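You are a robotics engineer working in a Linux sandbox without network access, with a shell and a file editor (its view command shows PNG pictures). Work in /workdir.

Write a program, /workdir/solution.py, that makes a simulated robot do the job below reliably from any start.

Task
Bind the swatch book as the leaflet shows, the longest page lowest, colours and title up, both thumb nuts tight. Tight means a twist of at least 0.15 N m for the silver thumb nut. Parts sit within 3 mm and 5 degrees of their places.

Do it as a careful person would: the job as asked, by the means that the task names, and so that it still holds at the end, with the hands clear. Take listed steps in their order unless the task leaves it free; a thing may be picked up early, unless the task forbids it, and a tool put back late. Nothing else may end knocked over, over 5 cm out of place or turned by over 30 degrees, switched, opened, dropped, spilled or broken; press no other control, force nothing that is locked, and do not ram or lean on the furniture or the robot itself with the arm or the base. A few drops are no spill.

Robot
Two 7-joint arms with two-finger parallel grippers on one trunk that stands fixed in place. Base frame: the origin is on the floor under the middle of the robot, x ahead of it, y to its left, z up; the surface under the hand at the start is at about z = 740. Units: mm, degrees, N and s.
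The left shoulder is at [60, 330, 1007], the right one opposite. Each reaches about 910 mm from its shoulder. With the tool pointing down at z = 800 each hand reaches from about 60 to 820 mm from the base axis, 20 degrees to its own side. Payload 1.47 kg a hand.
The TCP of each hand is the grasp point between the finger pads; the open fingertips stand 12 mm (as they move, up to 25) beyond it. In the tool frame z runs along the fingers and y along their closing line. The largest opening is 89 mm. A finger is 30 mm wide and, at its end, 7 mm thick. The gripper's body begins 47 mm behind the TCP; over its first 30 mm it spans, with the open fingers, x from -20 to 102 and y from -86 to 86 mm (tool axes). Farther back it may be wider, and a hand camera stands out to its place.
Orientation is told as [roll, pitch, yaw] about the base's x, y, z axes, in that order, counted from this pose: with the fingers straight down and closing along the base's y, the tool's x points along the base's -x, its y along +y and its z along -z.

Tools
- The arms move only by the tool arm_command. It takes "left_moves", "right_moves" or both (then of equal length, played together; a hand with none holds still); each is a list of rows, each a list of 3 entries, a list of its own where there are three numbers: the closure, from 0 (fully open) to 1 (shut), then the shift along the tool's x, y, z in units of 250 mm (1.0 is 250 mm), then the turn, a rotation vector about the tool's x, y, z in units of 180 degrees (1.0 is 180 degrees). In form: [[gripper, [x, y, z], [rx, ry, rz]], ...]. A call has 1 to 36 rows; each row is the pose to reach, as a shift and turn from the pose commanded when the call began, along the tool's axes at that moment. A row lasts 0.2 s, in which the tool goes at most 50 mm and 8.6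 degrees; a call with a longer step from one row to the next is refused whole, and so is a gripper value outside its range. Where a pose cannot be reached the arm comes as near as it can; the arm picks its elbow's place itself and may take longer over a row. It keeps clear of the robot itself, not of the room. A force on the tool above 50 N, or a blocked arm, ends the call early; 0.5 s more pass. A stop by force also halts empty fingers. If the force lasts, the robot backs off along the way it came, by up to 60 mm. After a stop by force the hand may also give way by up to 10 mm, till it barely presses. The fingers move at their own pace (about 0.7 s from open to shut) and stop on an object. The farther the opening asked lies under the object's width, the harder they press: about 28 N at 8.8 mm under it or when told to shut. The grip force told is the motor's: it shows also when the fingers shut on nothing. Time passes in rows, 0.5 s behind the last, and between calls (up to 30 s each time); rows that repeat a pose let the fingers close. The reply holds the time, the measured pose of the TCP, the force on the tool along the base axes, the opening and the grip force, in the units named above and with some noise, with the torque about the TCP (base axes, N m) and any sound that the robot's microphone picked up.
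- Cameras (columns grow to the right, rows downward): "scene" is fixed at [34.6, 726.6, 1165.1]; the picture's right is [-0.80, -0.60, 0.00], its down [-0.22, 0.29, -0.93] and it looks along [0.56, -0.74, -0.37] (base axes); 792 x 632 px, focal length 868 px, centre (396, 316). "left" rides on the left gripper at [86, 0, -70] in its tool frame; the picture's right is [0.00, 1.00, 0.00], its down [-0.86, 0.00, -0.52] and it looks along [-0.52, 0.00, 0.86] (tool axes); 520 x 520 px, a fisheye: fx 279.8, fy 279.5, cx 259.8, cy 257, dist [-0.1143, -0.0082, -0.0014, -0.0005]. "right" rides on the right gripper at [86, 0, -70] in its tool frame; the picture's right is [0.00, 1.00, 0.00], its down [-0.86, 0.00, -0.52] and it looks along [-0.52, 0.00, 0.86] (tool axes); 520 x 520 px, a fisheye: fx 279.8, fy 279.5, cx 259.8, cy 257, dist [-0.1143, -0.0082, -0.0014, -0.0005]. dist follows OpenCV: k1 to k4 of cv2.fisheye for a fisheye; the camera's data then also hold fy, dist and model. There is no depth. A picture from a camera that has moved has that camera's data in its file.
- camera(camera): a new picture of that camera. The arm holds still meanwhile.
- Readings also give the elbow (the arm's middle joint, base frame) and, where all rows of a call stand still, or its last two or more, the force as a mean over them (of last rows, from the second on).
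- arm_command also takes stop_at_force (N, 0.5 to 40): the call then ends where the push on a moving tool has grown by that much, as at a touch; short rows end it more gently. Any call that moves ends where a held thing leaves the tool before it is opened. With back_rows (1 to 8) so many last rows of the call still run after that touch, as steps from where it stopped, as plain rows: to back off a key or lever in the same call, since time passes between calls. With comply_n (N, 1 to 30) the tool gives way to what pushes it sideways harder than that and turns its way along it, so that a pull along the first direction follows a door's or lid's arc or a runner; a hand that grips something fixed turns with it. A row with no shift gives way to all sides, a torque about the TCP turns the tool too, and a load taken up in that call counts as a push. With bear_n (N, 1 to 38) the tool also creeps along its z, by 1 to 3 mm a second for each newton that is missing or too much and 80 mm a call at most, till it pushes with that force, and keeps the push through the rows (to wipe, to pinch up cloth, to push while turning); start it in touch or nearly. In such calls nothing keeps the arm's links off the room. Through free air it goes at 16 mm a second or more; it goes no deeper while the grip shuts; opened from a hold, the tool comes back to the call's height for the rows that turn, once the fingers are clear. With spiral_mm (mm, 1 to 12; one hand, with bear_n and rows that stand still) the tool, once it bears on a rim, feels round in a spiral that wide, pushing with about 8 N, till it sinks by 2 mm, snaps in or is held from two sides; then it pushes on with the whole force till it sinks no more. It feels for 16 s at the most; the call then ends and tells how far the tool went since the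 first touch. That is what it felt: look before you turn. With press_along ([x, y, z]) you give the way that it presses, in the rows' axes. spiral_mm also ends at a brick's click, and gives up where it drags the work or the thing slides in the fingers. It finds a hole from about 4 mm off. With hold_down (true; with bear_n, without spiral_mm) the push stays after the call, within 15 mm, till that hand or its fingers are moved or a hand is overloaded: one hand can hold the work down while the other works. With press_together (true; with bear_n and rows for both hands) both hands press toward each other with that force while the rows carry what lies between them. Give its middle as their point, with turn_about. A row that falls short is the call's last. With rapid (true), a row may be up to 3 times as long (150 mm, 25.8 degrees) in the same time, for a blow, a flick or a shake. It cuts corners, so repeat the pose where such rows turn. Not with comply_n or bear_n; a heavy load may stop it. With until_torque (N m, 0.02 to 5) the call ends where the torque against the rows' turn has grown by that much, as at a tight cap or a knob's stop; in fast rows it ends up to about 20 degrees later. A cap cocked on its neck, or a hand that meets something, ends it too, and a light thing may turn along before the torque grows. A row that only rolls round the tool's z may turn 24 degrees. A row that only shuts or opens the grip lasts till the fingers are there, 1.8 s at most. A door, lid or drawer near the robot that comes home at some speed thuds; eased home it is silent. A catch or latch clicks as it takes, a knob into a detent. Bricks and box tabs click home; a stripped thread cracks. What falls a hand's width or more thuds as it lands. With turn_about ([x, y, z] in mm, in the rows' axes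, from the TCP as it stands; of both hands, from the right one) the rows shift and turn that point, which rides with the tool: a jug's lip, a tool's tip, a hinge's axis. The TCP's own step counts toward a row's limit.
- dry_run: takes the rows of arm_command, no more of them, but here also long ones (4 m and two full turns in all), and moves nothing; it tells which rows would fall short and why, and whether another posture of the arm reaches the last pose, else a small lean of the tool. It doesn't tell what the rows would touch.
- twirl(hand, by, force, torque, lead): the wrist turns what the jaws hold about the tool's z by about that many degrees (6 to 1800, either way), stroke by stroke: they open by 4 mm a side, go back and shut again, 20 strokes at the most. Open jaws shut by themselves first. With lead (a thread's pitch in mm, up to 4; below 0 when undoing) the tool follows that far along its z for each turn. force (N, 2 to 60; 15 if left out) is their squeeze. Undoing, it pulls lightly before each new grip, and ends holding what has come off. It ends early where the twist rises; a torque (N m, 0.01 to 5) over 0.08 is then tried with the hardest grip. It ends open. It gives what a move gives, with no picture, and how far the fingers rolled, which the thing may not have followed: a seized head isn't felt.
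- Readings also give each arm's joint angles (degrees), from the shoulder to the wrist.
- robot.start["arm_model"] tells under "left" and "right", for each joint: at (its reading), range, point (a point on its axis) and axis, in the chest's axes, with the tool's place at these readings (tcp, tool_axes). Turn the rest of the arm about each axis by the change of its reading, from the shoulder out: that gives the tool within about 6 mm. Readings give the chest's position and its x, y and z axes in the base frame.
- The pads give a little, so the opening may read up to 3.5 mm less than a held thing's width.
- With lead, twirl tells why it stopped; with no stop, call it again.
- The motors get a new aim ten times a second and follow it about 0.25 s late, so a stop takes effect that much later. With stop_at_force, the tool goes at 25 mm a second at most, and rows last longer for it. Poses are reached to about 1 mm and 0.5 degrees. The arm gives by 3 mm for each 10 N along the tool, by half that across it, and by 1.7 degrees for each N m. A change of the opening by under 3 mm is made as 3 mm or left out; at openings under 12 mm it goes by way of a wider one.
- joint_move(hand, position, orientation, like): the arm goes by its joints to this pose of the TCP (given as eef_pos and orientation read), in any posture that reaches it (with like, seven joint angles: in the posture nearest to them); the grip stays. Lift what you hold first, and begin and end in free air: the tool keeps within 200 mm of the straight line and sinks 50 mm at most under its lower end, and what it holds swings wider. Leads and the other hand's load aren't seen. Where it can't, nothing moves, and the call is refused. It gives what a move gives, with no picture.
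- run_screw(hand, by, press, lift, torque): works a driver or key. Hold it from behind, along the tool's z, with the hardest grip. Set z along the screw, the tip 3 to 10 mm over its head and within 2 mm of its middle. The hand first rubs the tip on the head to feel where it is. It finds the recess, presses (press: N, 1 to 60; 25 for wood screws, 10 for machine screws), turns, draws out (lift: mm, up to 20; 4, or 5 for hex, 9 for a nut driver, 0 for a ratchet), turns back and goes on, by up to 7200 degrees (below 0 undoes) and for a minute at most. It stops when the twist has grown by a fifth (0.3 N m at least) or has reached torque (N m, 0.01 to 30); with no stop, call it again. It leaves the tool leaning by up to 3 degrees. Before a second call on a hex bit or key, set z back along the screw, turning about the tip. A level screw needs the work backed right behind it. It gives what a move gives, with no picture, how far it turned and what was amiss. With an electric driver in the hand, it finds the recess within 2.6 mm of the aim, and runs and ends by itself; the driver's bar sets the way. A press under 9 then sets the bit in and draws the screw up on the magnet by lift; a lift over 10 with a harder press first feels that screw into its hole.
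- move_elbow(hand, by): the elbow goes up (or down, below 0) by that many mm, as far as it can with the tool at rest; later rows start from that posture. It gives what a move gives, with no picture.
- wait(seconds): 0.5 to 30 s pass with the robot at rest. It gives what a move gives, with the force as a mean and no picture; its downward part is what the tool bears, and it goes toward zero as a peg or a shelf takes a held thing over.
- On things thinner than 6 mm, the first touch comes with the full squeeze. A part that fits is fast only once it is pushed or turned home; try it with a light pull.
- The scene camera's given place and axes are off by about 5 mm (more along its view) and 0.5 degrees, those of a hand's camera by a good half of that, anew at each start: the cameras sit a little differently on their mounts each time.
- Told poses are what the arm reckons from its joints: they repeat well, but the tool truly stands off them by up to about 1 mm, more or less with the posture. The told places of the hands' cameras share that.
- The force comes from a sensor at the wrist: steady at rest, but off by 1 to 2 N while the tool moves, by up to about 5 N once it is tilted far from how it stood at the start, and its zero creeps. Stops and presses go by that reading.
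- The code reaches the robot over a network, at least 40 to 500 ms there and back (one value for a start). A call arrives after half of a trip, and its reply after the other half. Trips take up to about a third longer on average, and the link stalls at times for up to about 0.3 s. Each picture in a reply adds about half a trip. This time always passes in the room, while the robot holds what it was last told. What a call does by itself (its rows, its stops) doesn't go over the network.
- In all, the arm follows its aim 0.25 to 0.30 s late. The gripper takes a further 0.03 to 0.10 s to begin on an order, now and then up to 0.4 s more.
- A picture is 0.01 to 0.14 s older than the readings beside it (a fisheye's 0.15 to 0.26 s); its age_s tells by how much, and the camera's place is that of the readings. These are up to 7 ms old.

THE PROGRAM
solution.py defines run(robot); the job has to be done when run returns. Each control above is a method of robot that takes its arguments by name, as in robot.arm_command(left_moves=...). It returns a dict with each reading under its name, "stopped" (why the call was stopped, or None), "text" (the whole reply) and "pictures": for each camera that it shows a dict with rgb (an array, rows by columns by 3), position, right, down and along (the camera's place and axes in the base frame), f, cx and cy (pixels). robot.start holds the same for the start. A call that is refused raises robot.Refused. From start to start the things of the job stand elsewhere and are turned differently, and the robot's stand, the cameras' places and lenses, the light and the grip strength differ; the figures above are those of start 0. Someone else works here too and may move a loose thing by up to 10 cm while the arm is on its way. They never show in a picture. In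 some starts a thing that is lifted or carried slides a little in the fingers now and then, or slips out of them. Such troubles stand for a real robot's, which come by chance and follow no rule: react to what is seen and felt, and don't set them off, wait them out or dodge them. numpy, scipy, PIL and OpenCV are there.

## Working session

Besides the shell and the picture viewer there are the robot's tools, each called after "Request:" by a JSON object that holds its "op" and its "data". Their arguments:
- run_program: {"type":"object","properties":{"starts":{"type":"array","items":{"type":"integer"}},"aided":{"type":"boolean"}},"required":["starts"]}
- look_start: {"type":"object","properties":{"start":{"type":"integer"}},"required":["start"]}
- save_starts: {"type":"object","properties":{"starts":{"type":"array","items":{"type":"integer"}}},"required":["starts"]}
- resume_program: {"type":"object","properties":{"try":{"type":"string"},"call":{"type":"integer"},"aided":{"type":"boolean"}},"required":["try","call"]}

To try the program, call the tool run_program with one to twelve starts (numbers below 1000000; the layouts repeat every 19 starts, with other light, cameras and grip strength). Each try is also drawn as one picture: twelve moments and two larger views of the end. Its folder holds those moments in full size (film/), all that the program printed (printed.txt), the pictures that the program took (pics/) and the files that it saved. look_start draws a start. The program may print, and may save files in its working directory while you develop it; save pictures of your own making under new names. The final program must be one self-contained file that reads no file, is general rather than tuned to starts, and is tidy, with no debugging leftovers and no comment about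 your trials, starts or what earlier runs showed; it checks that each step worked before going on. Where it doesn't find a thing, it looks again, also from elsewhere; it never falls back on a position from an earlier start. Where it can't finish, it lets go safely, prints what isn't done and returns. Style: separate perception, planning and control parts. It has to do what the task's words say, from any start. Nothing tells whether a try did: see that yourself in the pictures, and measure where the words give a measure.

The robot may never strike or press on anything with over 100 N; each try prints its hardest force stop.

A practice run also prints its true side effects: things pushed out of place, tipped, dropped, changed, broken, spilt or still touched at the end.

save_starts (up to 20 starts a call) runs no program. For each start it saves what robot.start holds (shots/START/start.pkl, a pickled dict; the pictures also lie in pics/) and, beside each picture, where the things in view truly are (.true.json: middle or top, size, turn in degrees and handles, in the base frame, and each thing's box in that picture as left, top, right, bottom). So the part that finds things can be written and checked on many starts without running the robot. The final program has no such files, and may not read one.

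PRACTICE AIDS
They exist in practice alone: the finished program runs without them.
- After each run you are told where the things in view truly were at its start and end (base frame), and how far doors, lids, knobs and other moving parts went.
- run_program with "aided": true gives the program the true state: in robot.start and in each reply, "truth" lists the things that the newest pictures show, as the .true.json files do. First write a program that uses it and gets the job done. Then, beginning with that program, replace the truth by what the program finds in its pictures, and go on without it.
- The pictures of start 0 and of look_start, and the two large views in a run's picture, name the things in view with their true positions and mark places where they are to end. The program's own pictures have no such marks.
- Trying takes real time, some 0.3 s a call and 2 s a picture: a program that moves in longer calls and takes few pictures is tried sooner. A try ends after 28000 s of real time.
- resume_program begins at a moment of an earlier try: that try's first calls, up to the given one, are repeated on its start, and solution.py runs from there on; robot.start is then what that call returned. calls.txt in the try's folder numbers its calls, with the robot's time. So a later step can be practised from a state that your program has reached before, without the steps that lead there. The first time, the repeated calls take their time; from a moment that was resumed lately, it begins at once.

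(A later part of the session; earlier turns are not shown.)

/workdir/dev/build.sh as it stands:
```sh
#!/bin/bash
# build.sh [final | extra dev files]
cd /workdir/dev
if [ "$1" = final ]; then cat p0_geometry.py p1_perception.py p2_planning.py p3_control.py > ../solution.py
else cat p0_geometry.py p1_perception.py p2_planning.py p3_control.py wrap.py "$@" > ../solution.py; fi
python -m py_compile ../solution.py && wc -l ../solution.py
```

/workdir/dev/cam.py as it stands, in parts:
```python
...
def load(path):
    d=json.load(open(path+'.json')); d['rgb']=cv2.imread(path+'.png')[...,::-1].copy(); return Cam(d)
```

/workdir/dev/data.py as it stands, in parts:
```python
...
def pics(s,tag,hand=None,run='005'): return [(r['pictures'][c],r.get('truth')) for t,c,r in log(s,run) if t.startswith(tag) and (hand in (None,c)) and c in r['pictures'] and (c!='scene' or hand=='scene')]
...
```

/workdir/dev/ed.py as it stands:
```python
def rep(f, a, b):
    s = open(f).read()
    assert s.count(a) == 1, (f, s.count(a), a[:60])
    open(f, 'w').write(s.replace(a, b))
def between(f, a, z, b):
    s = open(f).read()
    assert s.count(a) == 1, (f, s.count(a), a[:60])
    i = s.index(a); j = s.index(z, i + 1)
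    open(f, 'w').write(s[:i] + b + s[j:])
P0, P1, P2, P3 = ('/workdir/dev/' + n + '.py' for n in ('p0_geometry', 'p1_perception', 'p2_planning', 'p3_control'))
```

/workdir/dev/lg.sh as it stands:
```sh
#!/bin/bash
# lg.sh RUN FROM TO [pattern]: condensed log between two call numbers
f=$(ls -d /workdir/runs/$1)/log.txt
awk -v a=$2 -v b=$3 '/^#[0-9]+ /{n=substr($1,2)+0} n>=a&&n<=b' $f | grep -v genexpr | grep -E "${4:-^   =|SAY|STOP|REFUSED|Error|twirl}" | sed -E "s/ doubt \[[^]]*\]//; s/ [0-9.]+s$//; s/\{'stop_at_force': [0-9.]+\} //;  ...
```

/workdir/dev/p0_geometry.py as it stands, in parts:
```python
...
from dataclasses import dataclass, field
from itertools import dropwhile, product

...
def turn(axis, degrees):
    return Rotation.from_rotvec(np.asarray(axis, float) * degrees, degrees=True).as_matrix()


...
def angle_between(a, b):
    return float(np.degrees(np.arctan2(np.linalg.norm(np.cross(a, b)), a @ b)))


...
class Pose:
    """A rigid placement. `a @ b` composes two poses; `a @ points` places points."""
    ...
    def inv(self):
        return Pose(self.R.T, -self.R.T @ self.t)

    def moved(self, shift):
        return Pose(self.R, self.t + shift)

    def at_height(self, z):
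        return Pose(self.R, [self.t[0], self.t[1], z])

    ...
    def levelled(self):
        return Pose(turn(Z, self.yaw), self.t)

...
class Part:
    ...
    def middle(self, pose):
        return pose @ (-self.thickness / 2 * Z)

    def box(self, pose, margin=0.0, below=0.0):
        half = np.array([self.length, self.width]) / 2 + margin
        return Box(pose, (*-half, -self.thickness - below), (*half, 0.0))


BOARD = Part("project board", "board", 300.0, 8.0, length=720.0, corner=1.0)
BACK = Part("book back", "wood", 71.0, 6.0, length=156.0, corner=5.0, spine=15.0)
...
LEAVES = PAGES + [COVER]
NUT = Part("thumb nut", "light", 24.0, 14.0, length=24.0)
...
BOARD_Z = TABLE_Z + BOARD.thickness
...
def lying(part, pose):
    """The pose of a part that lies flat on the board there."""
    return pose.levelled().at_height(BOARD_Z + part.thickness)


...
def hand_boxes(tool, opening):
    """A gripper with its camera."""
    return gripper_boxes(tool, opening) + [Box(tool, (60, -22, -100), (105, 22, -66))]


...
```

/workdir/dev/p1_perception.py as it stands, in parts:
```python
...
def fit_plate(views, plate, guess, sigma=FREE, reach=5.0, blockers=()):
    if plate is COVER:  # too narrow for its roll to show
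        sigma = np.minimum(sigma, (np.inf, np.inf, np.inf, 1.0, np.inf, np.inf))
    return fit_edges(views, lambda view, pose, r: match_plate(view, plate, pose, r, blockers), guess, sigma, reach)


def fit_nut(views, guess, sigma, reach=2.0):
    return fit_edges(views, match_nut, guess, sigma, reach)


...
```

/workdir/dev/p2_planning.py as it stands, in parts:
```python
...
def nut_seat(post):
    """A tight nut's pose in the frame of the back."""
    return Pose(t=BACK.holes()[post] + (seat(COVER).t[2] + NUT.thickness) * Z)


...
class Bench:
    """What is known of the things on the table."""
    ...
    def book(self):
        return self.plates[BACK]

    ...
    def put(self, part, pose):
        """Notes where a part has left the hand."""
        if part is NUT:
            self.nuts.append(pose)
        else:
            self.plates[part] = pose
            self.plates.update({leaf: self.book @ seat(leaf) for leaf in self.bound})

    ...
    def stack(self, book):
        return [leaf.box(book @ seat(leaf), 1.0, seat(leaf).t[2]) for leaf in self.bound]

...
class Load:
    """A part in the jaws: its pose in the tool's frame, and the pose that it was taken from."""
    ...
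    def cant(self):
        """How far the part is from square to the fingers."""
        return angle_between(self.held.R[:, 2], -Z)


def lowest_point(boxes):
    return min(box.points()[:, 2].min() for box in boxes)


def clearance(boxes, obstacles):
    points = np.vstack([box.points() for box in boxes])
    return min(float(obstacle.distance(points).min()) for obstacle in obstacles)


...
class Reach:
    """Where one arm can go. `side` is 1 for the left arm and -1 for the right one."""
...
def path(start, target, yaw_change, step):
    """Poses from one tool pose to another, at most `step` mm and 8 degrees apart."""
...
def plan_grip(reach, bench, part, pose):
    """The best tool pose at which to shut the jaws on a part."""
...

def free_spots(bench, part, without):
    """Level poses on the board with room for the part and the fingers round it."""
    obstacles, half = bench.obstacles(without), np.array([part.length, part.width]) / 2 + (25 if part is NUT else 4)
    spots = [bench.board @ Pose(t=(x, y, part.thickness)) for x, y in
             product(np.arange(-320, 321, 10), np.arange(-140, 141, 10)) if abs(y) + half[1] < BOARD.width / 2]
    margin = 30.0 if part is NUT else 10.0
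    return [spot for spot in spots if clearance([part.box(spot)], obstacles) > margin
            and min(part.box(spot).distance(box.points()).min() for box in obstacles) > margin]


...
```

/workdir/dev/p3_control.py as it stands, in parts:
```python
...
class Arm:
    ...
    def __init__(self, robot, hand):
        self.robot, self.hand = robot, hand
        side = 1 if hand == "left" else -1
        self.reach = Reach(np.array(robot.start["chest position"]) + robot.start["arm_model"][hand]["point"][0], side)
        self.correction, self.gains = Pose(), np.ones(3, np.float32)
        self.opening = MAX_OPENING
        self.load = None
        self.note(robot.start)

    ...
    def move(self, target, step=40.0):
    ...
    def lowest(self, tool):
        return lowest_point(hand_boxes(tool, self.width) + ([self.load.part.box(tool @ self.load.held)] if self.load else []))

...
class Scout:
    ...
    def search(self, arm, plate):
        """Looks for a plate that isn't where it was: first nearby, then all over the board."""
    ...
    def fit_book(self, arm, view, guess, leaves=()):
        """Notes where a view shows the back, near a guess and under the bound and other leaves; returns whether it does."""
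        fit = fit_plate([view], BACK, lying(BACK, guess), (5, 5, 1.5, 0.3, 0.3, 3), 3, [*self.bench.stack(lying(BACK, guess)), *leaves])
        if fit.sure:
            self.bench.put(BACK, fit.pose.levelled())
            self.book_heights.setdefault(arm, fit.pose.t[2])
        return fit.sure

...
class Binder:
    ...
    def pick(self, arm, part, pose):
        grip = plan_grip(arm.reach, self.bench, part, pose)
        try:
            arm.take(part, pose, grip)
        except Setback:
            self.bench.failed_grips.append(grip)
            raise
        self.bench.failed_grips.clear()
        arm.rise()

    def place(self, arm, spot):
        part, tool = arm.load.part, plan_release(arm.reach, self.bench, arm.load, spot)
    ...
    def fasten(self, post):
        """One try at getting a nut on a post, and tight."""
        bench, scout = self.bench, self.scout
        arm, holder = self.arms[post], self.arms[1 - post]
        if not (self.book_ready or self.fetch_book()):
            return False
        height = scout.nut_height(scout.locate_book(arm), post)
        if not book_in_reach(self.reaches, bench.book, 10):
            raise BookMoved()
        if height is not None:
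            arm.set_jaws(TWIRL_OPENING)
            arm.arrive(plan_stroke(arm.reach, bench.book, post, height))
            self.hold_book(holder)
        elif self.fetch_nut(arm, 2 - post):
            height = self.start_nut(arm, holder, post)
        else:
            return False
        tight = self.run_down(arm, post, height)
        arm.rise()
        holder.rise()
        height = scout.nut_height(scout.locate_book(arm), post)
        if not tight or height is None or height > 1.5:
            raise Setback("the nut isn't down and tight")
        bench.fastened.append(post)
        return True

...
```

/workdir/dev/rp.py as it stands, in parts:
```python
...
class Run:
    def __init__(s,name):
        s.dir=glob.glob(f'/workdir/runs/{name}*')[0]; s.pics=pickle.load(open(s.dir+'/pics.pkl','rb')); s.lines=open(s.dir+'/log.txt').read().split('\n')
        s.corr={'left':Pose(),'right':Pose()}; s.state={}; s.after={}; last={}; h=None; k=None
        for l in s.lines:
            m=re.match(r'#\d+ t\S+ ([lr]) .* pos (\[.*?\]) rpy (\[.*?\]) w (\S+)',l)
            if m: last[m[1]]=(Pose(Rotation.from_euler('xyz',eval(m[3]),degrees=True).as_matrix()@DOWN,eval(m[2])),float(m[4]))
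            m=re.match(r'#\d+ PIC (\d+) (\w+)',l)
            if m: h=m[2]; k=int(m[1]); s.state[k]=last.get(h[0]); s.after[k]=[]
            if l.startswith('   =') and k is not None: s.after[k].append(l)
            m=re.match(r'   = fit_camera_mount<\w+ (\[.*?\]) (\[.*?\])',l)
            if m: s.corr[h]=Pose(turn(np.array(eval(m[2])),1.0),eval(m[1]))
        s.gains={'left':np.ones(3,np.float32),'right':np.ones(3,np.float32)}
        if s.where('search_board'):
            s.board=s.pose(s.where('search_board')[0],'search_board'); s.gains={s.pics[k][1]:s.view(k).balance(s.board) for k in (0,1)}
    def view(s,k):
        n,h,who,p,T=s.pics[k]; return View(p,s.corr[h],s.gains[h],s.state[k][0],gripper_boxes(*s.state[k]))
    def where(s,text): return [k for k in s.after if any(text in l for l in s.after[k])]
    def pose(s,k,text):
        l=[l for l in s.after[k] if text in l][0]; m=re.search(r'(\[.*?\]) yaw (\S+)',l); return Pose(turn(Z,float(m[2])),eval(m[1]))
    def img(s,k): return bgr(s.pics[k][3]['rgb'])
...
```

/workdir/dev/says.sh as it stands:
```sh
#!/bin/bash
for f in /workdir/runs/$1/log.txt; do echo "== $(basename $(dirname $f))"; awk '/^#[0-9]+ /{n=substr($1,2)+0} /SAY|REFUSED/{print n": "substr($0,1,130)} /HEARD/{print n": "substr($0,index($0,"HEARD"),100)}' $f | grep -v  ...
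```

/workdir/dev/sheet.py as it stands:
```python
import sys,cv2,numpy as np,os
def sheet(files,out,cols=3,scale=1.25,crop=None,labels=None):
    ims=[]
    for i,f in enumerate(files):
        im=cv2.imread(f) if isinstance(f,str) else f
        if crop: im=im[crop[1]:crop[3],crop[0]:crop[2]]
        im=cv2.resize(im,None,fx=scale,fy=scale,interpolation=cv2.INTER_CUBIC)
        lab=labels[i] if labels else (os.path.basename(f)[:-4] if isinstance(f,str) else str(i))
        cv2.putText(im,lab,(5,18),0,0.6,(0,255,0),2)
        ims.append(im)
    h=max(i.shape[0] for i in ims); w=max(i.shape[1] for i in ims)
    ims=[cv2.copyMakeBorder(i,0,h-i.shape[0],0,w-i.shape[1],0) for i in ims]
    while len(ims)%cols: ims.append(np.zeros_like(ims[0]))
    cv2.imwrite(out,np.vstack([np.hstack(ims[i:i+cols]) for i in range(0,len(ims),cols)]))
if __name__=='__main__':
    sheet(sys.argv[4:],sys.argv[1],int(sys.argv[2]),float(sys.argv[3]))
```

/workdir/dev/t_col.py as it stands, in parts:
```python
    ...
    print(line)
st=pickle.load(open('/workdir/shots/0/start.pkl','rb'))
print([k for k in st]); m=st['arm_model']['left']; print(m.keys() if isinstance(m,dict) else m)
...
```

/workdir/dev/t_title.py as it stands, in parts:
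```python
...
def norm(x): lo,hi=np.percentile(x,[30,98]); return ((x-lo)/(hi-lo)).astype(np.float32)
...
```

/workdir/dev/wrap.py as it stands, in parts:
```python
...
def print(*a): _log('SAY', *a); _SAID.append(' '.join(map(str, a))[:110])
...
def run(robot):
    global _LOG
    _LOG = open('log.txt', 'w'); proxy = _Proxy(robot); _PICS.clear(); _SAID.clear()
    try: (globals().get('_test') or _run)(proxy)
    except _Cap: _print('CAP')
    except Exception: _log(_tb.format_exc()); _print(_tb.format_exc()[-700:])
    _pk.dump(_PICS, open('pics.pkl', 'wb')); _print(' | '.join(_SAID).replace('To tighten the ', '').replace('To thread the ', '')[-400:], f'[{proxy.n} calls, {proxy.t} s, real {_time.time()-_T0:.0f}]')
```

Request:
{"op": "run_program", "data": {"starts": [129,510,548,553,576,589,560,556,567,504,527,591]}}

```text
start 129: the program ran to its end; ended at 1004 s after 375 calls; force stops 0; side effects: none; picture: runs/023_start129/film.png
truly, at the start (base frame, mm): blue swatch page middle [524.0, 214.0, 760.0], turned -86.0 degrees; teal swatch page middle [383.0, -191.0, 760.0], turned -91.0 degrees; orange swatch page middle [473.0, -188.0, 760.0], turned -87.0 degrees; pink swatch page middle [434.0, 211.0, 760.0], turned -90.0 degrees; black book cover middle [553.0, -185.0, 761.0], turned -89.0 degrees; silver thumb nut middle [372.0, 290.0, 755.0], turned 37.0 degrees; silver thumb nut middle [388.0, 71.0, 755.0], turned 26.0 degrees; swatch book back middle [467.0, 12.0, 763.0], turned -88.0 degrees; grey project board middle [461.0, 12.0, 749.0], turned -88.0 degrees; swatch book leaflet middle [750.0, 34.0, 873.0], turned -87.0 degrees
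truly, at the end (base frame, mm): blue swatch page middle [473.0, 12.0, 755.0], turned -89.0 degrees; teal swatch page middle [476.0, 12.0, 758.0], turned -90.0 degrees; orange swatch page middle [480.0, 12.0, 761.0], turned -90.0 degrees; pink swatch page middle [485.0, 12.0, 764.0], turned -89.0 degrees; black book cover middle [488.0, 12.0, 768.0], turned -89.0 degrees; silver thumb nut middle [488.0, 62.0, 777.0], turned -138.0 degrees; silver thumb nut middle [489.0, -38.0, 777.0], turned -174.0 degrees; black hand wheel middle [510.0, 780.0, 782.0], turned -99.0 degrees; beech feed block middle [394.0, 791.0, 765.0], turned -85.0 degrees; parts rest middle [506.0, 870.0, 751.0], turned -88.0 degrees; black bearing clamp middle [371.0, 871.0, 748.0], turned -85.0 degrees; white bed plate middle [528.0, 896.0, 765.0], turned 2.0 degrees
The swatch book is bound. [375 calls, 1004.0 s, real 3049]

start 510: the program ran to its end; ended at 1109 s after 427 calls; force stops 0; side effects: none; picture: runs/023_start510/film.png
truly, at the start (base frame, mm): blue swatch page middle [637.0, 293.0, 760.0], turned -76.0 degrees; teal swatch page middle [570.0, -131.0, 760.0], turned -81.0 degrees; orange swatch page middle [658.0, -112.0, 760.0], turned -77.0 degrees; pink swatch page middle [549.0, 273.0, 760.0], turned -80.0 degrees; black book cover middle [736.0, -95.0, 761.0], turned -79.0 degrees; silver thumb nut middle [687.0, 172.0, 755.0], turned 173.0 degrees; silver thumb nut middle [565.0, -16.0, 755.0], turned 160.0 degrees; swatch book back middle [617.0, 84.0, 763.0], turned -78.0 degrees; grey project board middle [611.0, 82.0, 749.0], turned -78.0 degrees
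truly, at the end (base frame, mm): blue swatch page middle [622.0, 86.0, 755.0], turned -79.0 degrees; teal swatch page middle [626.0, 87.0, 758.0], turned -79.0 degrees; orange swatch page middle [630.0, 88.0, 761.0], turned -79.0 degrees; pink swatch page middle [634.0, 88.0, 764.0], turned -79.0 degrees; black book cover middle [638.0, 89.0, 768.0], turned -78.0 degrees; silver thumb nut middle [648.0, 39.0, 777.0], turned 103.0 degrees; silver thumb nut middle [629.0, 138.0, 777.0], turned 48.0 degrees
right thumb nut: the fingers didn't shut on the thumb nut | The swatch book is bound. [427 calls, 1108.8 s, real 3045]

start 548: the program ran to its end; ended at 1052 s after 400 calls; force stops 0; side effects: none; picture: runs/023_start548/film.png
truly, at the start (base frame, mm): blue swatch page middle [637.0, 293.0, 760.0], turned -76.0 degrees; teal swatch page middle [570.0, -131.0, 760.0], turned -81.0 degrees; orange swatch page middle [658.0, -112.0, 760.0], turned -77.0 degrees; pink swatch page middle [549.0, 273.0, 760.0], turned -80.0 degrees; black book cover middle [736.0, -95.0, 761.0], turned -79.0 degrees; silver thumb nut middle [687.0, 172.0, 755.0], turned 173.0 degrees; silver thumb nut middle [565.0, -16.0, 755.0], turned 160.0 degrees; swatch book back middle [617.0, 84.0, 763.0], turned -78.0 degrees; grey project board middle [611.0, 82.0, 749.0], turned -78.0 degrees
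truly, at the end (base frame, mm): blue swatch page middle [623.0, 85.0, 755.0], turned -79.0 degrees; teal swatch page middle [627.0, 85.0, 758.0], turned -79.0 degrees; orange swatch page middle [631.0, 85.0, 761.0], turned -79.0 degrees; pink swatch page middle [635.0, 87.0, 764.0], turned -79.0 degrees; black book cover middle [639.0, 87.0, 768.0], turned -79.0 degrees; silver thumb nut middle [648.0, 38.0, 777.0], turned 24.0 degrees; silver thumb nut middle [630.0, 136.0, 777.0], turned 45.0 degrees; black hand wheel middle [522.0, 847.0, 782.0], turned -88.0 degrees; beech feed block middle [406.0, 837.0, 765.0], turned -75.0 degrees
The swatch book is bound. [400 calls, 1051.6 s, real 3036]

start 553: the program ran to its end; ended at 1110 s after 441 calls; force stops 0; side effects: none; picture: runs/023_start553/film.png
truly, at the start (base frame, mm): blue swatch page middle [707.0, 297.0, 760.0], turned -75.0 degrees; teal swatch page middle [644.0, -127.0, 760.0], turned -80.0 degrees; orange swatch page middle [732.0, -107.0, 760.0], turned -76.0 degrees; pink swatch page middle [619.0, 277.0, 760.0], turned -79.0 degrees; black book cover middle [810.0, -90.0, 761.0], turned -78.0 degrees; silver thumb nut middle [494.0, 328.0, 755.0], turned 67.0 degrees; silver thumb nut middle [556.0, 19.0, 755.0], turned -175.0 degrees; swatch book back middle [689.0, 88.0, 763.0], turned -77.0 degrees; grey project board middle [683.0, 87.0, 749.0], turned -77.0 degrees
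truly, at the end (base frame, mm): blue swatch page middle [694.0, 89.0, 755.0], turned -77.0 degrees; teal swatch page middle [698.0, 90.0, 758.0], turned -77.0 degrees; orange swatch page middle [702.0, 91.0, 761.0], turned -77.0 degrees; pink swatch page middle [705.0, 91.0, 764.0], turned -77.0 degrees; black book cover middle [709.0, 93.0, 768.0], turned -77.0 degrees; silver thumb nut middle [699.0, 141.0, 777.0], turned -98.0 degrees; silver thumb nut middle [721.0, 44.0, 777.0], turned -22.0 degrees; beech feed block middle [472.0, 840.0, 765.0], turned -74.0 degrees; black hand wheel middle [588.0, 850.0, 782.0], turned -88.0 degrees
The swatch book is bound. [441 calls, 1109.7 s, real 3249]

start 576: the program ran to its end; ended at 991 s after 372 calls; force stops 0; side effects: none; picture: runs/023_start576/film.png
truly, at the start (base frame, mm): blue swatch page middle [731.0, 126.0, 760.0], turned -96.0 degrees; teal swatch page middle [524.0, -250.0, 760.0], turned -101.0 degrees; orange swatch page middle [613.0, -262.0, 760.0], turned -97.0 degrees; pink swatch page middle [641.0, 138.0, 760.0], turned -100.0 degrees; black book cover middle [692.0, -273.0, 761.0], turned -99.0 degrees; silver thumb nut middle [712.0, -42.0, 755.0], turned 77.0 degrees; silver thumb nut middle [553.0, 1.0, 755.0], turned -122.0 degrees; beech feed block middle [699.0, 716.0, 765.0], turned -95.0 degrees; black bearing clamp middle [690.0, 798.0, 748.0], turned -94.0 degrees; silver bearing block middle [697.0, 848.0, 759.0], turned -97.0 degrees; black hand wheel middle [811.0, 686.0, 782.0], turned -108.0 degrees; swatch book back middle [641.0, -64.0, 763.0], turned -98.0 degrees; grey project board middle [635.0, -63.0, 749.0], turned -98.0 degrees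; teal side frame middle [703.0, 897.0, 758.0], turned -100.0 degrees
truly, at the end (base frame, mm): blue swatch page middle [647.0, -65.0, 755.0], turned -99.0 degrees; teal swatch page middle [652.0, -65.0, 758.0], turned -99.0 degrees; orange swatch page middle [656.0, -66.0, 761.0], turned -99.0 degrees; pink swatch page middle [659.0, -67.0, 764.0], turned -99.0 degrees; black book cover middle [663.0, -67.0, 768.0], turned -99.0 degrees; silver thumb nut middle [656.0, -117.0, 777.0], turned 176.0 degrees; silver thumb nut middle [671.0, -18.0, 777.0], turned 94.0 degrees
The swatch book is bound. [372 calls, 990.6 s, real 2981]

start 589: the program ran to its end; ended at 1078 s after 432 calls; force stops 0; side effects: none; picture: runs/023_start589/film.png
truly, at the start (base frame, mm): blue swatch page middle [612.0, 275.0, 760.0], turned -80.0 degrees; teal swatch page middle [512.0, -142.0, 760.0], turned -85.0 degrees; orange swatch page middle [601.0, -130.0, 760.0], turned -81.0 degrees; pink swatch page middle [523.0, 263.0, 760.0], turned -84.0 degrees; black book cover middle [680.0, -119.0, 761.0], turned -83.0 degrees; silver thumb nut middle [671.0, 306.0, 755.0], turned -129.0 degrees; silver thumb nut middle [395.0, 175.0, 748.0], turned 153.0 degrees; swatch book back middle [576.0, 68.0, 763.0], turned -82.0 degrees; grey project board middle [569.0, 67.0, 749.0], turned -82.0 degrees
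truly, at the end (base frame, mm): blue swatch page middle [582.0, 70.0, 755.0], turned -84.0 degrees; teal swatch page middle [586.0, 70.0, 758.0], turned -84.0 degrees; orange swatch page middle [590.0, 71.0, 761.0], turned -84.0 degrees; pink swatch page middle [594.0, 71.0, 764.0], turned -84.0 degrees; black book cover middle [598.0, 71.0, 768.0], turned -84.0 degrees; silver thumb nut middle [603.0, 21.0, 777.0], turned 148.0 degrees; silver thumb nut middle [593.0, 120.0, 777.0], turned 149.0 degrees; black hand wheel middle [541.0, 837.0, 782.0], turned -93.0 degrees; beech feed block middle [425.0, 836.0, 765.0], turned -79.0 degrees
The swatch book is bound. [432 calls, 1077.9 s, real 3223]

start 560: the program ran to its end; ended at 1208 s after 395 calls; force stops 0; side effects: none; picture: runs/023_start560/film.png
truly, at the start (base frame, mm): blue swatch page middle [551.0, 315.0, 760.0], turned -75.0 degrees; teal swatch page middle [488.0, -109.0, 760.0], turned -80.0 degrees; orange swatch page middle [576.0, -89.0, 760.0], turned -76.0 degrees; pink swatch page middle [464.0, 295.0, 760.0], turned -79.0 degrees; black book cover middle [654.0, -72.0, 761.0], turned -78.0 degrees; silver thumb nut middle [391.0, 358.0, 755.0], turned -32.0 degrees; silver thumb nut middle [631.0, 62.0, 755.0], turned -25.0 degrees; swatch book back middle [533.0, 106.0, 763.0], turned -77.0 degrees; grey project board middle [527.0, 105.0, 749.0], turned -77.0 degrees
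truly, at the end (base frame, mm): blue swatch page middle [540.0, 105.0, 755.0], turned -81.0 degrees; teal swatch page middle [544.0, 106.0, 758.0], turned -81.0 degrees; orange swatch page middle [548.0, 106.0, 761.0], turned -81.0 degrees; pink swatch page middle [552.0, 106.0, 764.0], turned -81.0 degrees; black book cover middle [555.0, 108.0, 768.0], turned -81.0 degrees; silver thumb nut middle [548.0, 157.0, 777.0], turned 149.0 degrees; silver thumb nut middle [563.0, 58.0, 777.0], turned 133.0 degrees; swatch book back middle [535.0, 104.0, 763.0], turned -81.0 degrees
right thumb nut: the nut isn't down and tight | The swatch book is bound. [395 calls, 1207.5 s, real 3418]

start 556: the program ran to its end; ended at 2349 s after 1055 calls; force stops 0; side effects: none; picture: runs/023_start556/film.png
truly, at the start (base frame, mm): blue swatch page middle [579.0, 269.0, 760.0], turned -81.0 degrees; teal swatch page middle [477.0, -148.0, 760.0], turned -86.0 degrees; orange swatch page middle [566.0, -136.0, 760.0], turned -82.0 degrees; pink swatch page middle [490.0, 257.0, 760.0], turned -85.0 degrees; black book cover middle [645.0, -126.0, 761.0], turned -84.0 degrees; silver thumb nut middle [411.0, 135.0, 755.0], turned 150.0 degrees; silver thumb nut middle [366.0, 211.0, 755.0], turned 165.0 degrees; swatch book back middle [542.0, 62.0, 763.0], turned -83.0 degrees; grey project board middle [535.0, 61.0, 749.0], turned -83.0 degrees
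truly, at the end (base frame, mm): blue swatch page middle [548.0, 64.0, 755.0], turned -81.0 degrees; teal swatch page middle [552.0, 64.0, 758.0], turned -81.0 degrees; orange swatch page middle [556.0, 66.0, 761.0], turned -81.0 degrees; pink swatch page middle [559.0, 66.0, 764.0], turned -81.0 degrees; black book cover middle [563.0, 66.0, 768.0], turned -81.0 degrees; silver thumb nut middle [556.0, 116.0, 777.0], turned 4.0 degrees; black hand wheel middle [511.0, 831.0, 782.0], turned -93.0 degrees; beech feed block middle [395.0, 831.0, 765.0], turned -80.0 degrees
: no loose thumb nut was found | right thumb nut: no loose thumb nut was found | right thumb nut: the nut isn't where it was | right thumb nut: the nut isn't where it was | right thumb nut: the nut isn't where it was | right thumb nut: no loose thumb nut was found | right thumb nut: no loose thumb nut was found | right thumb nut: no loose thumb nut was found | Not done: tighten the right thumb nut [1055 calls, 2349.0 s, real 4548]

start 567: the program ran to its end; ended at 991 s after 401 calls; force stops 0; side effects: none; picture: runs/023_start567/film.png
truly, at the start (base frame, mm): blue swatch page middle [637.0, 293.0, 760.0], turned -76.0 degrees; teal swatch page middle [570.0, -131.0, 760.0], turned -81.0 degrees; orange swatch page middle [658.0, -112.0, 760.0], turned -77.0 degrees; pink swatch page middle [549.0, 273.0, 760.0], turned -80.0 degrees; black book cover middle [736.0, -95.0, 761.0], turned -79.0 degrees; silver thumb nut middle [687.0, 172.0, 755.0], turned 173.0 degrees; silver thumb nut middle [565.0, -16.0, 755.0], turned 160.0 degrees; swatch book back middle [617.0, 84.0, 763.0], turned -78.0 degrees; grey project board middle [611.0, 82.0, 749.0],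 turned -78.0 degrees
truly, at the end (base frame, mm): blue swatch page middle [623.0, 85.0, 755.0], turned -79.0 degrees; teal swatch page middle [627.0, 86.0, 758.0], turned -79.0 degrees; orange swatch page middle [631.0, 87.0, 761.0], turned -79.0 degrees; pink swatch page middle [635.0, 87.0, 764.0], turned -79.0 degrees; black book cover middle [639.0, 88.0, 768.0], turned -79.0 degrees; silver thumb nut middle [649.0, 39.0, 777.0], turned 20.0 degrees; silver thumb nut middle [629.0, 137.0, 777.0], turned 45.0 degrees
The swatch book is bound. [401 calls, 990.8 s, real 2989]

start 504: the program ran to its end; ended at 988 s after 372 calls; force stops 0; side effects: none; picture: runs/023_start504/film.png
truly, at the start (base frame, mm): blue swatch page middle [505.0, 235.0, 760.0], turned -82.0 degrees; teal swatch page middle [394.0, -179.0, 760.0], turned -87.0 degrees; orange swatch page middle [484.0, -170.0, 760.0], turned -83.0 degrees; pink swatch page middle [416.0, 225.0, 760.0], turned -86.0 degrees; black book cover middle [563.0, -161.0, 761.0], turned -85.0 degrees; silver thumb nut middle [366.0, 32.0, 755.0], turned 139.0 degrees; silver thumb nut middle [402.0, -65.0, 755.0], turned -39.0 degrees; swatch book back middle [464.0, 29.0, 763.0], turned -84.0 degrees; grey project board middle [457.0, 29.0, 749.0], turned -84.0 degrees; swatch book leaflet middle [721.0, 89.0, 873.0], turned -85.0 degrees
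truly, at the end (base frame, mm): blue swatch page middle [471.0, 30.0, 755.0], turned -85.0 degrees; teal swatch page middle [475.0, 30.0, 758.0], turned -85.0 degrees; orange swatch page middle [479.0, 31.0, 761.0], turned -85.0 degrees; pink swatch page middle [483.0, 31.0, 764.0], turned -84.0 degrees; black book cover middle [487.0, 31.0, 768.0], turned -84.0 degrees; silver thumb nut middle [483.0, 81.0, 777.0], turned 10.0 degrees; silver thumb nut middle [491.0, -19.0, 777.0], turned 120.0 degrees
The swatch book is bound. [372 calls, 988.4 s, real 3006]

start 527: the program ran to its end; ended at 1012 s after 377 calls; force stops 0; side effects: none; picture: runs/023_start527/film.png
truly, at the start (base frame, mm): blue swatch page middle [643.0, 167.0, 760.0], turned -90.0 degrees; teal swatch page middle [477.0, -229.0, 760.0], turned -95.0 degrees; orange swatch page middle [567.0, -231.0, 760.0], turned -91.0 degrees; pink swatch page middle [553.0, 170.0, 760.0], turned -94.0 degrees; black book cover middle [647.0, -233.0, 761.0], turned -93.0 degrees; silver thumb nut middle [435.0, 275.0, 755.0], turned 4.0 degrees; silver thumb nut middle [449.0, 108.0, 755.0], turned 25.0 degrees; swatch book back middle [574.0, -31.0, 763.0], turned -92.0 degrees; grey project board middle [568.0, -31.0, 749.0], turned -92.0 degrees; swatch book leaflet middle [842.0, -15.0, 873.0], turned -89.0 degrees
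truly, at the end (base frame, mm): blue swatch page middle [580.0, -32.0, 755.0], turned -95.0 degrees; teal swatch page middle [584.0, -32.0, 758.0], turned -95.0 degrees; orange swatch page middle [588.0, -32.0, 761.0], turned -95.0 degrees; pink swatch page middle [591.0, -33.0, 764.0], turned -94.0 degrees; black book cover middle [595.0, -33.0, 768.0], turned -94.0 degrees; silver thumb nut middle [600.0, 16.0, 777.0], turned -173.0 degrees; silver thumb nut middle [592.0, -83.0, 777.0], turned 151.0 degrees; beech feed block middle [549.0, 751.0, 765.0], turned -89.0 degrees; black hand wheel middle [663.0, 733.0, 782.0], turned -102.0 degrees; black bearing clamp middle [531.0, 831.0, 748.0], turned -88.0 degrees; parts rest middle [665.0, 823.0, 751.0], turned -92.0 degrees; silver bearing block middle [532.0, 881.0, 759.0], turned -91.0 degrees; white bed plate middle [688.0, 847.0, 765.0], turned -2.0 degrees
The swatch book is bound. [377 calls, 1012.0 s, real 3187]

start 591: the program ran to its end; ended at 1098 s after 460 calls; force stops 0; side effects: none; picture: runs/023_start591/film.png
truly, at the start (base frame, mm): blue swatch page middle [707.0, 297.0, 760.0], turned -75.0 degrees; teal swatch page middle [644.0, -127.0, 760.0], turned -80.0 degrees; orange swatch page middle [732.0, -108.0, 760.0], turned -76.0 degrees; pink swatch page middle [619.0, 277.0, 760.0], turned -79.0 degrees; black book cover middle [810.0, -90.0, 761.0], turned -78.0 degrees; silver thumb nut middle [494.0, 328.0, 755.0], turned 67.0 degrees; silver thumb nut middle [556.0, 19.0, 755.0], turned -175.0 degrees; swatch book back middle [689.0, 88.0, 763.0], turned -77.0 degrees; grey project board middle [683.0, 87.0, 749.0], turned -77.0 degrees
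truly, at the end (base frame, mm): blue swatch page middle [693.0, 88.0, 755.0], turned -77.0 degrees; teal swatch page middle [697.0, 89.0, 758.0], turned -77.0 degrees; orange swatch page middle [701.0, 90.0, 761.0], turned -77.0 degrees; pink swatch page middle [705.0, 91.0, 764.0], turned -77.0 degrees; black book cover middle [708.0, 92.0, 768.0], turned -77.0 degrees; silver thumb nut middle [698.0, 141.0, 777.0], turned -97.0 degrees; silver thumb nut middle [720.0, 43.0, 777.0], turned -22.0 degrees
To put the book back in its place: the book back slipped out of the fingers | The swatch book is bound. [460 calls, 1097.5 s, real 3275]
```

```bash
cd /workdir/dev && ./says.sh '023_start556' | sed 's/SAY //; s/To tighten the //; s/thumb //g' | cut -c1-100 | head -8;  W=130 ./lg.sh 023_start556 0 480 'SAY|best_nut_fit|upright_nuts|small_things|let_go<put' | head -34
```

```text
== 023_start556
225: left nut: the nut slipped out of the fingers
226: HEARD heard: thud
242: left nut: the nut isn't where it was
271: left nut: the fingers didn't shut on the nut
484: right nut: no loose nut was found
580: right nut: no loose nut was found
622: right nut: the nut isn't where it was
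   = upright_nuts<survey [[411.0 138.0] [366.0 213.0]]
   = best_nut_fit<examine_nut [365.8 211.1 761.4] yaw 63.5 tilt 4.3 out 0.97 marks 1.00 n 128
SAY To tighten the left thumb nut: the thumb nut slipped out of the fingers
   = best_nut_fit<examine_nut None
   = best_nut_fit<examine_nut None
SAY To tighten the left thumb nut: the nut isn't where it was
   = upright_nuts<find_nuts [[410.0 135.0]]
   = small_things<find_nuts []
   = best_nut_fit<examine_nut [411.0 135.2 760.8] yaw 72.3 tilt 3.0 out 0.92 marks 1.00 n 127
SAY To tighten the left thumb nut: the fingers didn't shut on the thumb nut
   = upright_nuts<find_nuts [[439.0 74.0]]
   = small_things<find_nuts [[440.0 75.0]]
   = best_nut_fit<examine_nut [438.2 74.5 761.6] yaw -133.5 tilt 4.9 out 0.93 marks 1.00 n 126
   = best_nut_fit<examine_nut [438.1 74.4 761.6] yaw -134.4 tilt 4.5 out 0.94 marks 1.00 n 126
   = upright_nuts<find_nuts [[575.0 112.0] [569.0 134.0]]
   = small_things<find_nuts []
   = upright_nuts<find_nuts [[548.0 111.0]]
   = small_things<find_nuts []
   = best_nut_fit<examine_nut [554.0 67.4 757.8] yaw -11.1 tilt 118.9 out 0.50 marks 0.50 n 161
   = best_nut_fit<examine_nut None
   = best_nut_fit<examine_nut None
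   = best_nut_fit<examine_nut None
   = upright_nuts<find_nuts [[568.0 101.0] [559.0 142.0]]
   = small_things<find_nuts [[447.0 545.0] [477.0 549.0]]
   = best_nut_fit<examine_nut None
   = best_nut_fit<examine_nut None
   = best_nut_fit<examine_nut None
   = best_nut_fit<examine_nut None
   = upright_nuts<find_nuts [[550.0 106.0] [544.0 130.0]]
   = small_things<find_nuts [[322.0 159.0] [353.0 -82.0] [286.0 426.0]]
   = best_nut_fit<examine_nut None
   = best_nut_fit<examine_nut None
   = best_nut_fit<examine_nut None
   = best_nut_fit<examine_nut None
```

```bash
cd /workdir/dev && awk '/^#[0-9]+ /{n=substr($1,2)+0} n>=222&&n<=226' ../runs/023_start556/log.txt | grep "^#" | sed -E 's/, / /g; s/ F \[[^]]*\]//; s/ J \[[^]]*\]//; s/<fetch_nut|<fasten//g' | cut -c1-200
cat > b.py <<'E'
import glob,re
for f in sorted(glob.glob('/workdir/runs/01[346]*/log.txt')+glob.glob('/workdir/runs/023*/log.txt')):
    L=open(f).read().split('\n')
    for i,l in enumerate(L):
        if 'slipped out' in l:
            P=[x for x in L[:i] if re.match(r'#\d+ t',x)]; g=[x for x in P if 'set_jaws<take' in x][-1]; t=lambda x:float(re.search(r' t([\d.]+)',x)[1]); p=lambda x:re.search(r'pos (\[.*?\])',x)[1]
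            print(f.split('/')[3],l[-45:-26],'dt %.1f'%(t(P[-1])-t(g)),p(g),p(P[-1]),P[-1].split()[3],P[-1].split()[4][:40])
E
python b.py; W=150 ./lg.sh 023_start591 430 460 'SAY|put_down|locate_book book' | sed -E 's/ F \[.*//; s/<place<move_book<return_book//'
```

```text
#222 t352.1/633 l 16 feel<take<pick pos [366.0 211.1 776.1] rpy [-0.1 0.1 90.0] w 40.3 {'stop_at_force': 3.5}  
#223 t353.1/634 l 1 take<pick pos [365.7 211.3 777.0] rpy [-0.1 0.1 90.0] w 40.3   
#224 t354.3/637 l 1 set_jaws<take<pick pos [365.8 211.3 777.0] rpy [-0.1 0.1 90.0] w 23.1   
#225 t355.9/641 l 4 move<rise<pick pos [366.1 211.1 820.2] rpy [-0.2 0.2 90.0] w 14.5  STOP stopped in row 4 (left hand): the held thing left the tool; the commanded pose is now the measured one 
#226 t358.7/645 l 9 move<park<withdraw<recover pos [489.8 500.4 957.1] rpy [-0.1 0.1 131.4] w 14.5    HEARD heard: thud
016_start116 nut: the thumb nut  dt 3.6 [494.7, 329.4, 773.4] [530.8, 274.0, 820.1] 20 move<travel<arrive<gauge_nut<start_nut<f
016_start118 nut: the thumb nut  dt 3.9 [535.4, -12.4, 776.8] [555.9, 10.5, 820.2] 20 move<travel<arrive<gauge_nut<start_nut<f
023_start556 nut: the thumb nut  dt 1.6 [365.8, 211.3, 777.0] [366.1, 211.1, 820.2] 4 move<rise<pick<fetch_nut<fasten
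023_start591 ace: the book back  dt 1.5 [641.3, 60.4, 767.0] [641.0, 60.3, 808.0] 4 move<rise<pick<move_book<return_book
SAY To put the book back in its place: the book back slipped out of the fingers
#452 t1083 l 3 put_down pos [687.3 88.3 810.2] rpy [0.0 0.1 102.9] w 70.8
#453 t1085 l 3 put_down pos [688.4 88.3 786.9] rpy [-0.6 0.1 103.0] w 70.8
#454 t1089 l 20 feel<put_down pos [688.6 88.3 767.1] rpy [-0.5 0.1 103.0] w 70.8
#455 t1090 l 1 set_jaws<let_go<put_down pos [688.8 88.3 767.4] rpy [-0.6 0.1 103.0] w 80.0
#456 t1092 l 4 move<rise<let_go<put_down<place<move_book pos [688.3 87.4 807.7] rpy [-0.6 0.1 103.0] w 80.0
SAY The swatch book is bound.
```

```bash
cd /workdir/dev && W=400 ./lg.sh 023_start560 290 395 'SAY|twirl|nut_height|feel<probe|locate_book book' | sed -E 's/ rpy [^]]*\]//; s/ F \[[^]]*\]//; s/ J \[[^]]*\]//; s/twirl run_down//; s/ t[0-9]+ r//; s/ marks.*//; s/ w [0-9.]+//' | cut -c1-120 | awk 'NR<8 || NR>22'
```

```text
#313 10 feel<probe_post<start_nut pos [566.7 62.3 804.4] STOP stopped in row 9
#323  pos [567.3 62.3 804.9]   rolled 135.0 T [-0.01 -0.02 0.03]
#325  pos [565.7 60.8 804.6]   rolled 135.0 T [-0.06 -0.07 0.02]
#327  pos [565.8 61.4 803.6]   rolled 135.0 T [-0.02 -0.03 0.03]
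#329  pos [565.6 61.4 803.6]   rolled 135.0 T [-0.01 -0.04 0.04]
#331  pos [565.3 60.2 802.9]   rolled 135.0 T [-0.06 -0.02 0.02]
#333  pos [564.6 60.7 802.2]   rolled 135.0 T [-0.01 -0.04 0.03]
SAY To tighten the right thumb nut: the nut isn't down and tight
   = fit_nut<nut_height [563.4 59.1 783.9] yaw -79.3 tilt 0.2 out 0.88
   = fit_nut<nut_height [563.4 59.1 783.9] yaw -79.3 tilt 0.2 out 0.88
   = fit_nut<nut_height [563.3 58.9 790.7] yaw -79.3 tilt 0.1 out 0.33
#384  pos [563.8 58.9 800.7]  STOP the twist at the wrist rose to the torque asked for rolled 21.0 T [0.02 -0.07 0.02]
#386  pos [563.5 58.6 800.0]  STOP the twist at the wrist rose to the torque asked for rolled 21.0 T [-0.02 -0.05 0.02]
   = fit_nut<nut_height [563.2 57.8 784.3] yaw -81.2 tilt 0.2 out 0.97
   = fit_nut<nut_height [563.2 57.9 784.3] yaw -81.2 tilt 0.2 out 0.97
   = fit_nut<nut_height [563.2 57.7 791.0] yaw -81.2 tilt 0.1 out 0.34
SAY The swatch book is bound.
```

```bash
cd /workdir/dev && grep -c "thud" ../runs/01[3-7]*/log.txt ../runs/023*/log.txt | grep -v ":0"; W=400 ./lg.sh 023_start560 336 380 'SAY|twirl|nut_height|feel<probe|locate_book book' | sed -E 's/ rpy [^]]*\]//; s/ F \[[^]]*\]//; s/ J \[[^]]*\]//; s/twirl run_down//; s/ t[0-9]+ r//; s/ marks.*//; s/ w [0-9.]+//' | cut -c1-120 | sed -n '1,16p'; grep twirl ../runs/023_start560/calls.txt | tail -14 | cut -c1-110 | awk 'NR%2==1'; for f in ../runs/01[346]*/log.txt ../runs/023*/log.txt; do awk '/ twirl /{h=$3; n[h]++; if($0~/STOP/ && !s[h]) s[h]=n[h]} END{printf "%s/%s,%s/%s ", s["l"],n["l"],s["r"],n["r"]}' $f; done
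```

```text
../runs/015_start96/log.txt:1
../runs/023_start556/log.txt:1
#337  pos [565.3 60.7 801.6]   rolled 135.0 T [-0.04 -0.05 0.02]
#339  pos [565.2 60.7 801.3]   rolled 135.0 T [-0.02 -0.01 0.02]
#341  pos [564.8 60.2 801.5]   rolled 135.0 T [-0.02 -0.04 0.02]
#343  pos [565.4 61.2 800.5]   rolled 135.0 T [-0.04 -0.07 0.03]
#345  pos [565.0 60.6 800.8]   rolled 135.0 T [-0.03 0.0 0.02]
#347  pos [563.9 60.5 799.7]   rolled 135.0 T [-0.02 -0.03 0.03]
#349  pos [565.8 60.6 799.1]   rolled 135.0 T [0.01 0.01 0.03]
#351  pos [565.5 60.3 799.2]   rolled 135.0 T [-0.01 -0.05 0.03]
#353  pos [564.9 61.7 799.8]   rolled 135.0 T [0.02 -0.05 0.02]
#355  pos [566.2 62.0 799.6]  STOP the twist at the wrist rose to the torque asked for rolled 20.0 T [0.0 -0.03 0.02]
#357  pos [566.0 62.9 799.4]  STOP the twist at the wrist rose to the torque asked for rolled 20.0 T [0.0 -0.04 0.02]
   = fit_nut<nut_height [562.7 61.8 786.2] yaw -79.1 tilt 0.0 out 0.93
   = fit_nut<nut_height [562.7 61.9 786.3] yaw -79.1 tilt 0.0 out 0.93
   = fit_nut<nut_height [562.7 61.9 786.3] yaw -79.1 tilt 0.0 out 0.93
SAY To tighten the right thumb nut: the nut isn't down and tight
   = fit_nut<nut_height [563.4 59.1 783.9] yaw -79.3 tilt 0.2 out 0.88
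335 890.4 s twirl
339 924.5 s twirl
343 958.4 s twirl
347 992.2 s twirl
351 1026.5 s twirl
355 1062.8 s twirl
384 1165.2 s twirl
17/18,17/18 16/17,16/17 16/17,16/17 17/18,17/18 16/17,16/17 18/19,18/19 17/18,17/18 16/17,16/17 16/17,17/18 16/17,/ 16/17,16/17 17/18,16/17 17/18,16/17 16/17,17/18 16/17,17/18 16/17,16/17 16/17,16/17 16/17,16/17 18/19,16/19 16/17,17/18 16/17,16/17 16/17,16/17 16/17,16/17 16/17,16/17 16/17,17/18 16/17,17/18 16/17,/8 16/17,16/17 16/17,16/17 16/17,16/17 17/18,16/17 16/20,16/17 17/18,16/17 16/17,17/18 16/17,16/17 16/17,16/17 16/17,16/17 16/17,16/17 16/17,16/17 17/18,17/18 16/17,16/17 16/17,16/17 19/20,/ 16/17,17/20 16/17,16/17 17/18,16/17 16/17,16/17 16/17,17/18 
```

```bash
cd /workdir/dev && cat > b.py <<'E'
from rp import *
out=[]; b=Bench(bound=list(LEAVES))
for d in sorted(glob.glob('/workdir/runs/01[346]*')+glob.glob('/workdir/runs/023*')):
    r=Run(d.split('/')[-1]); H={}
    for k in r.where('_book book back'): H.setdefault(r.pics[k][1],r.pose(k,'_book book back').t[2])
    for k in r.where('fit_nut<nut_height'):
        if max(float(re.search(r'out (\S+)',l)[1]) for l in r.after[k] if 'nut_height' in l)<0.7: 
            out.append([np.nan]*4+[max(float(re.search(r'out (\S+)',l)[1]) for l in r.after[k] if 'nut_height' in l)]); continue
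        h=r.pics[k][1]; v=r.view(k); post=int(h=='right'); row=[]
        for z,sz in ((754,1.5),(H[h],0.3)):
            g=r.pose(k,'_book book back').at_height(z); book=fit_plate([v],BACK,g,(5,5,sz,.3,.3,3),3,b.stack(g)).pose.levelled()
            t=book@nut_seat(post); f=max([fit_nut([v],t.moved(z*Z),(.5,.5,3,.5,.5,.5)) for z in (0,3,6)],key=lambda f:f.outline); row.append(f.pose.t[2]-t.t[2])
        out.append(row+[np.linalg.norm((f.pose.t-t.t)[:2]),f.outline,np.nan])
out=np.array(out); print(np.nanpercentile(out,[0,3,50,97,100],axis=0))
E
python b.py
```

```text
[[-3.66 -0.7   0.02  0.86  0.22]
 [-0.72 -0.43  0.03  0.88  0.23]
 [-0.15 -0.03  0.18  0.94  0.33]
 [ 0.39  0.41  0.36  0.98  0.4 ]
 [ 0.6   0.57  0.53  0.99  0.44]]
```

```bash
cd /workdir/dev && cat > a.py <<'E'
from ed import *
rep(P3,'''        fit = fit_plate([view], BACK, lying(BACK, guess), (5, 5, 1.5, 0.3, 0.3, 3), 3, [*self.bench.stack(lying(BACK, guess)), *leaves])
''','''        guess, leeway = lying(BACK, guess), 1.5
        if arm in self.book_heights:
            guess, leeway = guess.at_height(self.book_heights[arm]), 0.3
        fit = fit_plate([view], BACK, guess, (5, 5, leeway, 0.3, 0.3, 3), 3, [*self.bench.stack(guess), *leaves])
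''')
rep(P3,'height > 1.5:','height > 2:')
rep(P3,'''        self.bench.failed_grips.clear()
''','''        self.bench.failed_grips.clear()
        for tool in plan_way_inward(self.bench, arm.tool, arm.load) if part is NUT else ():
            arm.move(tool, 10.0)
''')
rep(P2,'''def free_spots(''','''def plan_way_inward(bench, tool, load):
    """Tool poses that take a load from the board's rim, where it could fall off the table, low over the board
    and inwards as far as there is room."""
    place, inner = (bench.board.inv() @ tool.t)[:2], np.array([BOARD.length, BOARD.width]) / 2 - 40
    shift = bench.board.R[:, :2] @ (np.clip(place, -inner, inner) - place)
    low = tool.moved(max(BOARD_Z + 5 - lowest_point(load.boxes(tool)), 3) * Z)
    obstacles = bench.obstacles(without=load.origin)
    way = list(takewhile(lambda step: clearance(load.boxes(step), obstacles) > 5, path(low, low.moved(shift), 0.0, 5.0)))
    return [low, way[-1]] if len(way) > 2 else []


def free_spots(''')
rep(P2,'''        return angle_between(self.held.R[:, 2], -Z)
''','''        return angle_between(self.held.R[:, 2], -Z)

    def boxes(self, tool):
        """The part and the hand that holds it."""
        return hand_boxes(tool, self.part.width) + [self.part.box(tool @ self.held)]
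''')
rep(P3,'''lowest_point(hand_boxes(tool, self.width) + ([self.load.part.box(tool @ self.load.held)] if self.load else []))''','''lowest_point(self.load.boxes(tool) if self.load else hand_boxes(tool, self.width))''')
rep(P0,'dropwhile, product','dropwhile, product, takewhile')
E
python a.py && ./build.sh x_fault.py && cat > b.py <<'E'
from rp import *
st=pickle.load(open('/workdir/shots/0/start.pkl','rb'))
R=[Reach(np.array(st['chest position'])+st['arm_model'][h]['point'][0],s) for h,s in (('left',1),('right',-1))]
seen=set()
for d in sorted(glob.glob('/workdir/runs/01[67]*')+glob.glob('/workdir/runs/023*')):
    s=int(d.split('start')[1])%19
    if s in seen: continue
    seen.add(s); L=open(d+'/log.txt').read().split('\n'); P=lambda t:(lambda m:Pose(turn(Z,float(m[2])),eval(m[1])))(re.search(r'(\[.*?\]) yaw (\S+)',[l for l in L if t in l][0]))
    b=Bench(bound=list(LEAVES)); b.board=P('search_board'); b.rails={l:P('survey '+l.name).at_height(759) for l in LEAVES}; b.put(BACK,lying(BACK,P('survey book back')))
    b.nuts=[Pose(t=(*p,762)) for p in eval(re.search(r'(\[.*\])',[l for l in L if 'upright_nuts' in l][0])[1])]
    for n in b.nuts:
        reach=min(R,key=lambda r:np.linalg.norm(r.shoulder-n.t)); t0=time.time(); g=plan_grip(reach,b,NUT,n); dt=time.time()-t0; w=plan_way_inward(b,g,Load(NUT,g.inv()@n,n))
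        print(f"{s}:{(b.board.inv()@n.t)[1]:.0f}>{np.linalg.norm(w[1].t-w[0].t) if w else 0:.0f}"+('!off' if np.linalg.norm((g.inv()@NUT.middle(n))[:2])>5 else ''),end=' ')
print(dt)
E
python b.py
```

```text
1836 ../solution.py
0:133>14 1:82>0 1:-71>0 Traceback (most recent call last):
  File "/workdir/dev/b.py", line 9, in <module>
    b=Bench(bound=list(LEAVES)); b.board=P('search_board'); b.rails={l:P('survey '+l.name).at_height(759) for l in LEAVES}; b.put(BACK,lying(BACK,P('survey book back')))
                                                                       ~^^^^^^^^^^^^^^^^^^
  File "/workdir/dev/b.py", line 8, in <lambda>
    seen.add(s); L=open(d+'/log.txt').read().split('\n'); P=lambda t:(lambda m:Pose(turn(Z,float(m[2])),eval(m[1])))(re.search(r'(\[.*?\]) yaw (\S+)',[l for l in L if t in l][0]))
                                                                     ~~~~~~~~~~~~~~~~~~~~~~~~~~~~~~~~~~~~~~~~~~~~~~~^^^^^^^^^^^^^^^^^^^^^^^^^^^^^^^^^^^^^^^^^^^^^^^^^^^^^^^^^^^^^^^
  File "/workdir/dev/b.py", line 8, in <lambda>
    seen.add(s); L=open(d+'/log.txt').read().split('\n'); P=lambda t:(lambda m:Pose(turn(Z,float(m[2])),eval(m[1])))(re.search(r'(\[.*?\]) yaw (\S+)',[l for l in L if t in l][0]))
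                                                                                                 ~^^^
TypeError: 'NoneType' object is not subscriptable
```

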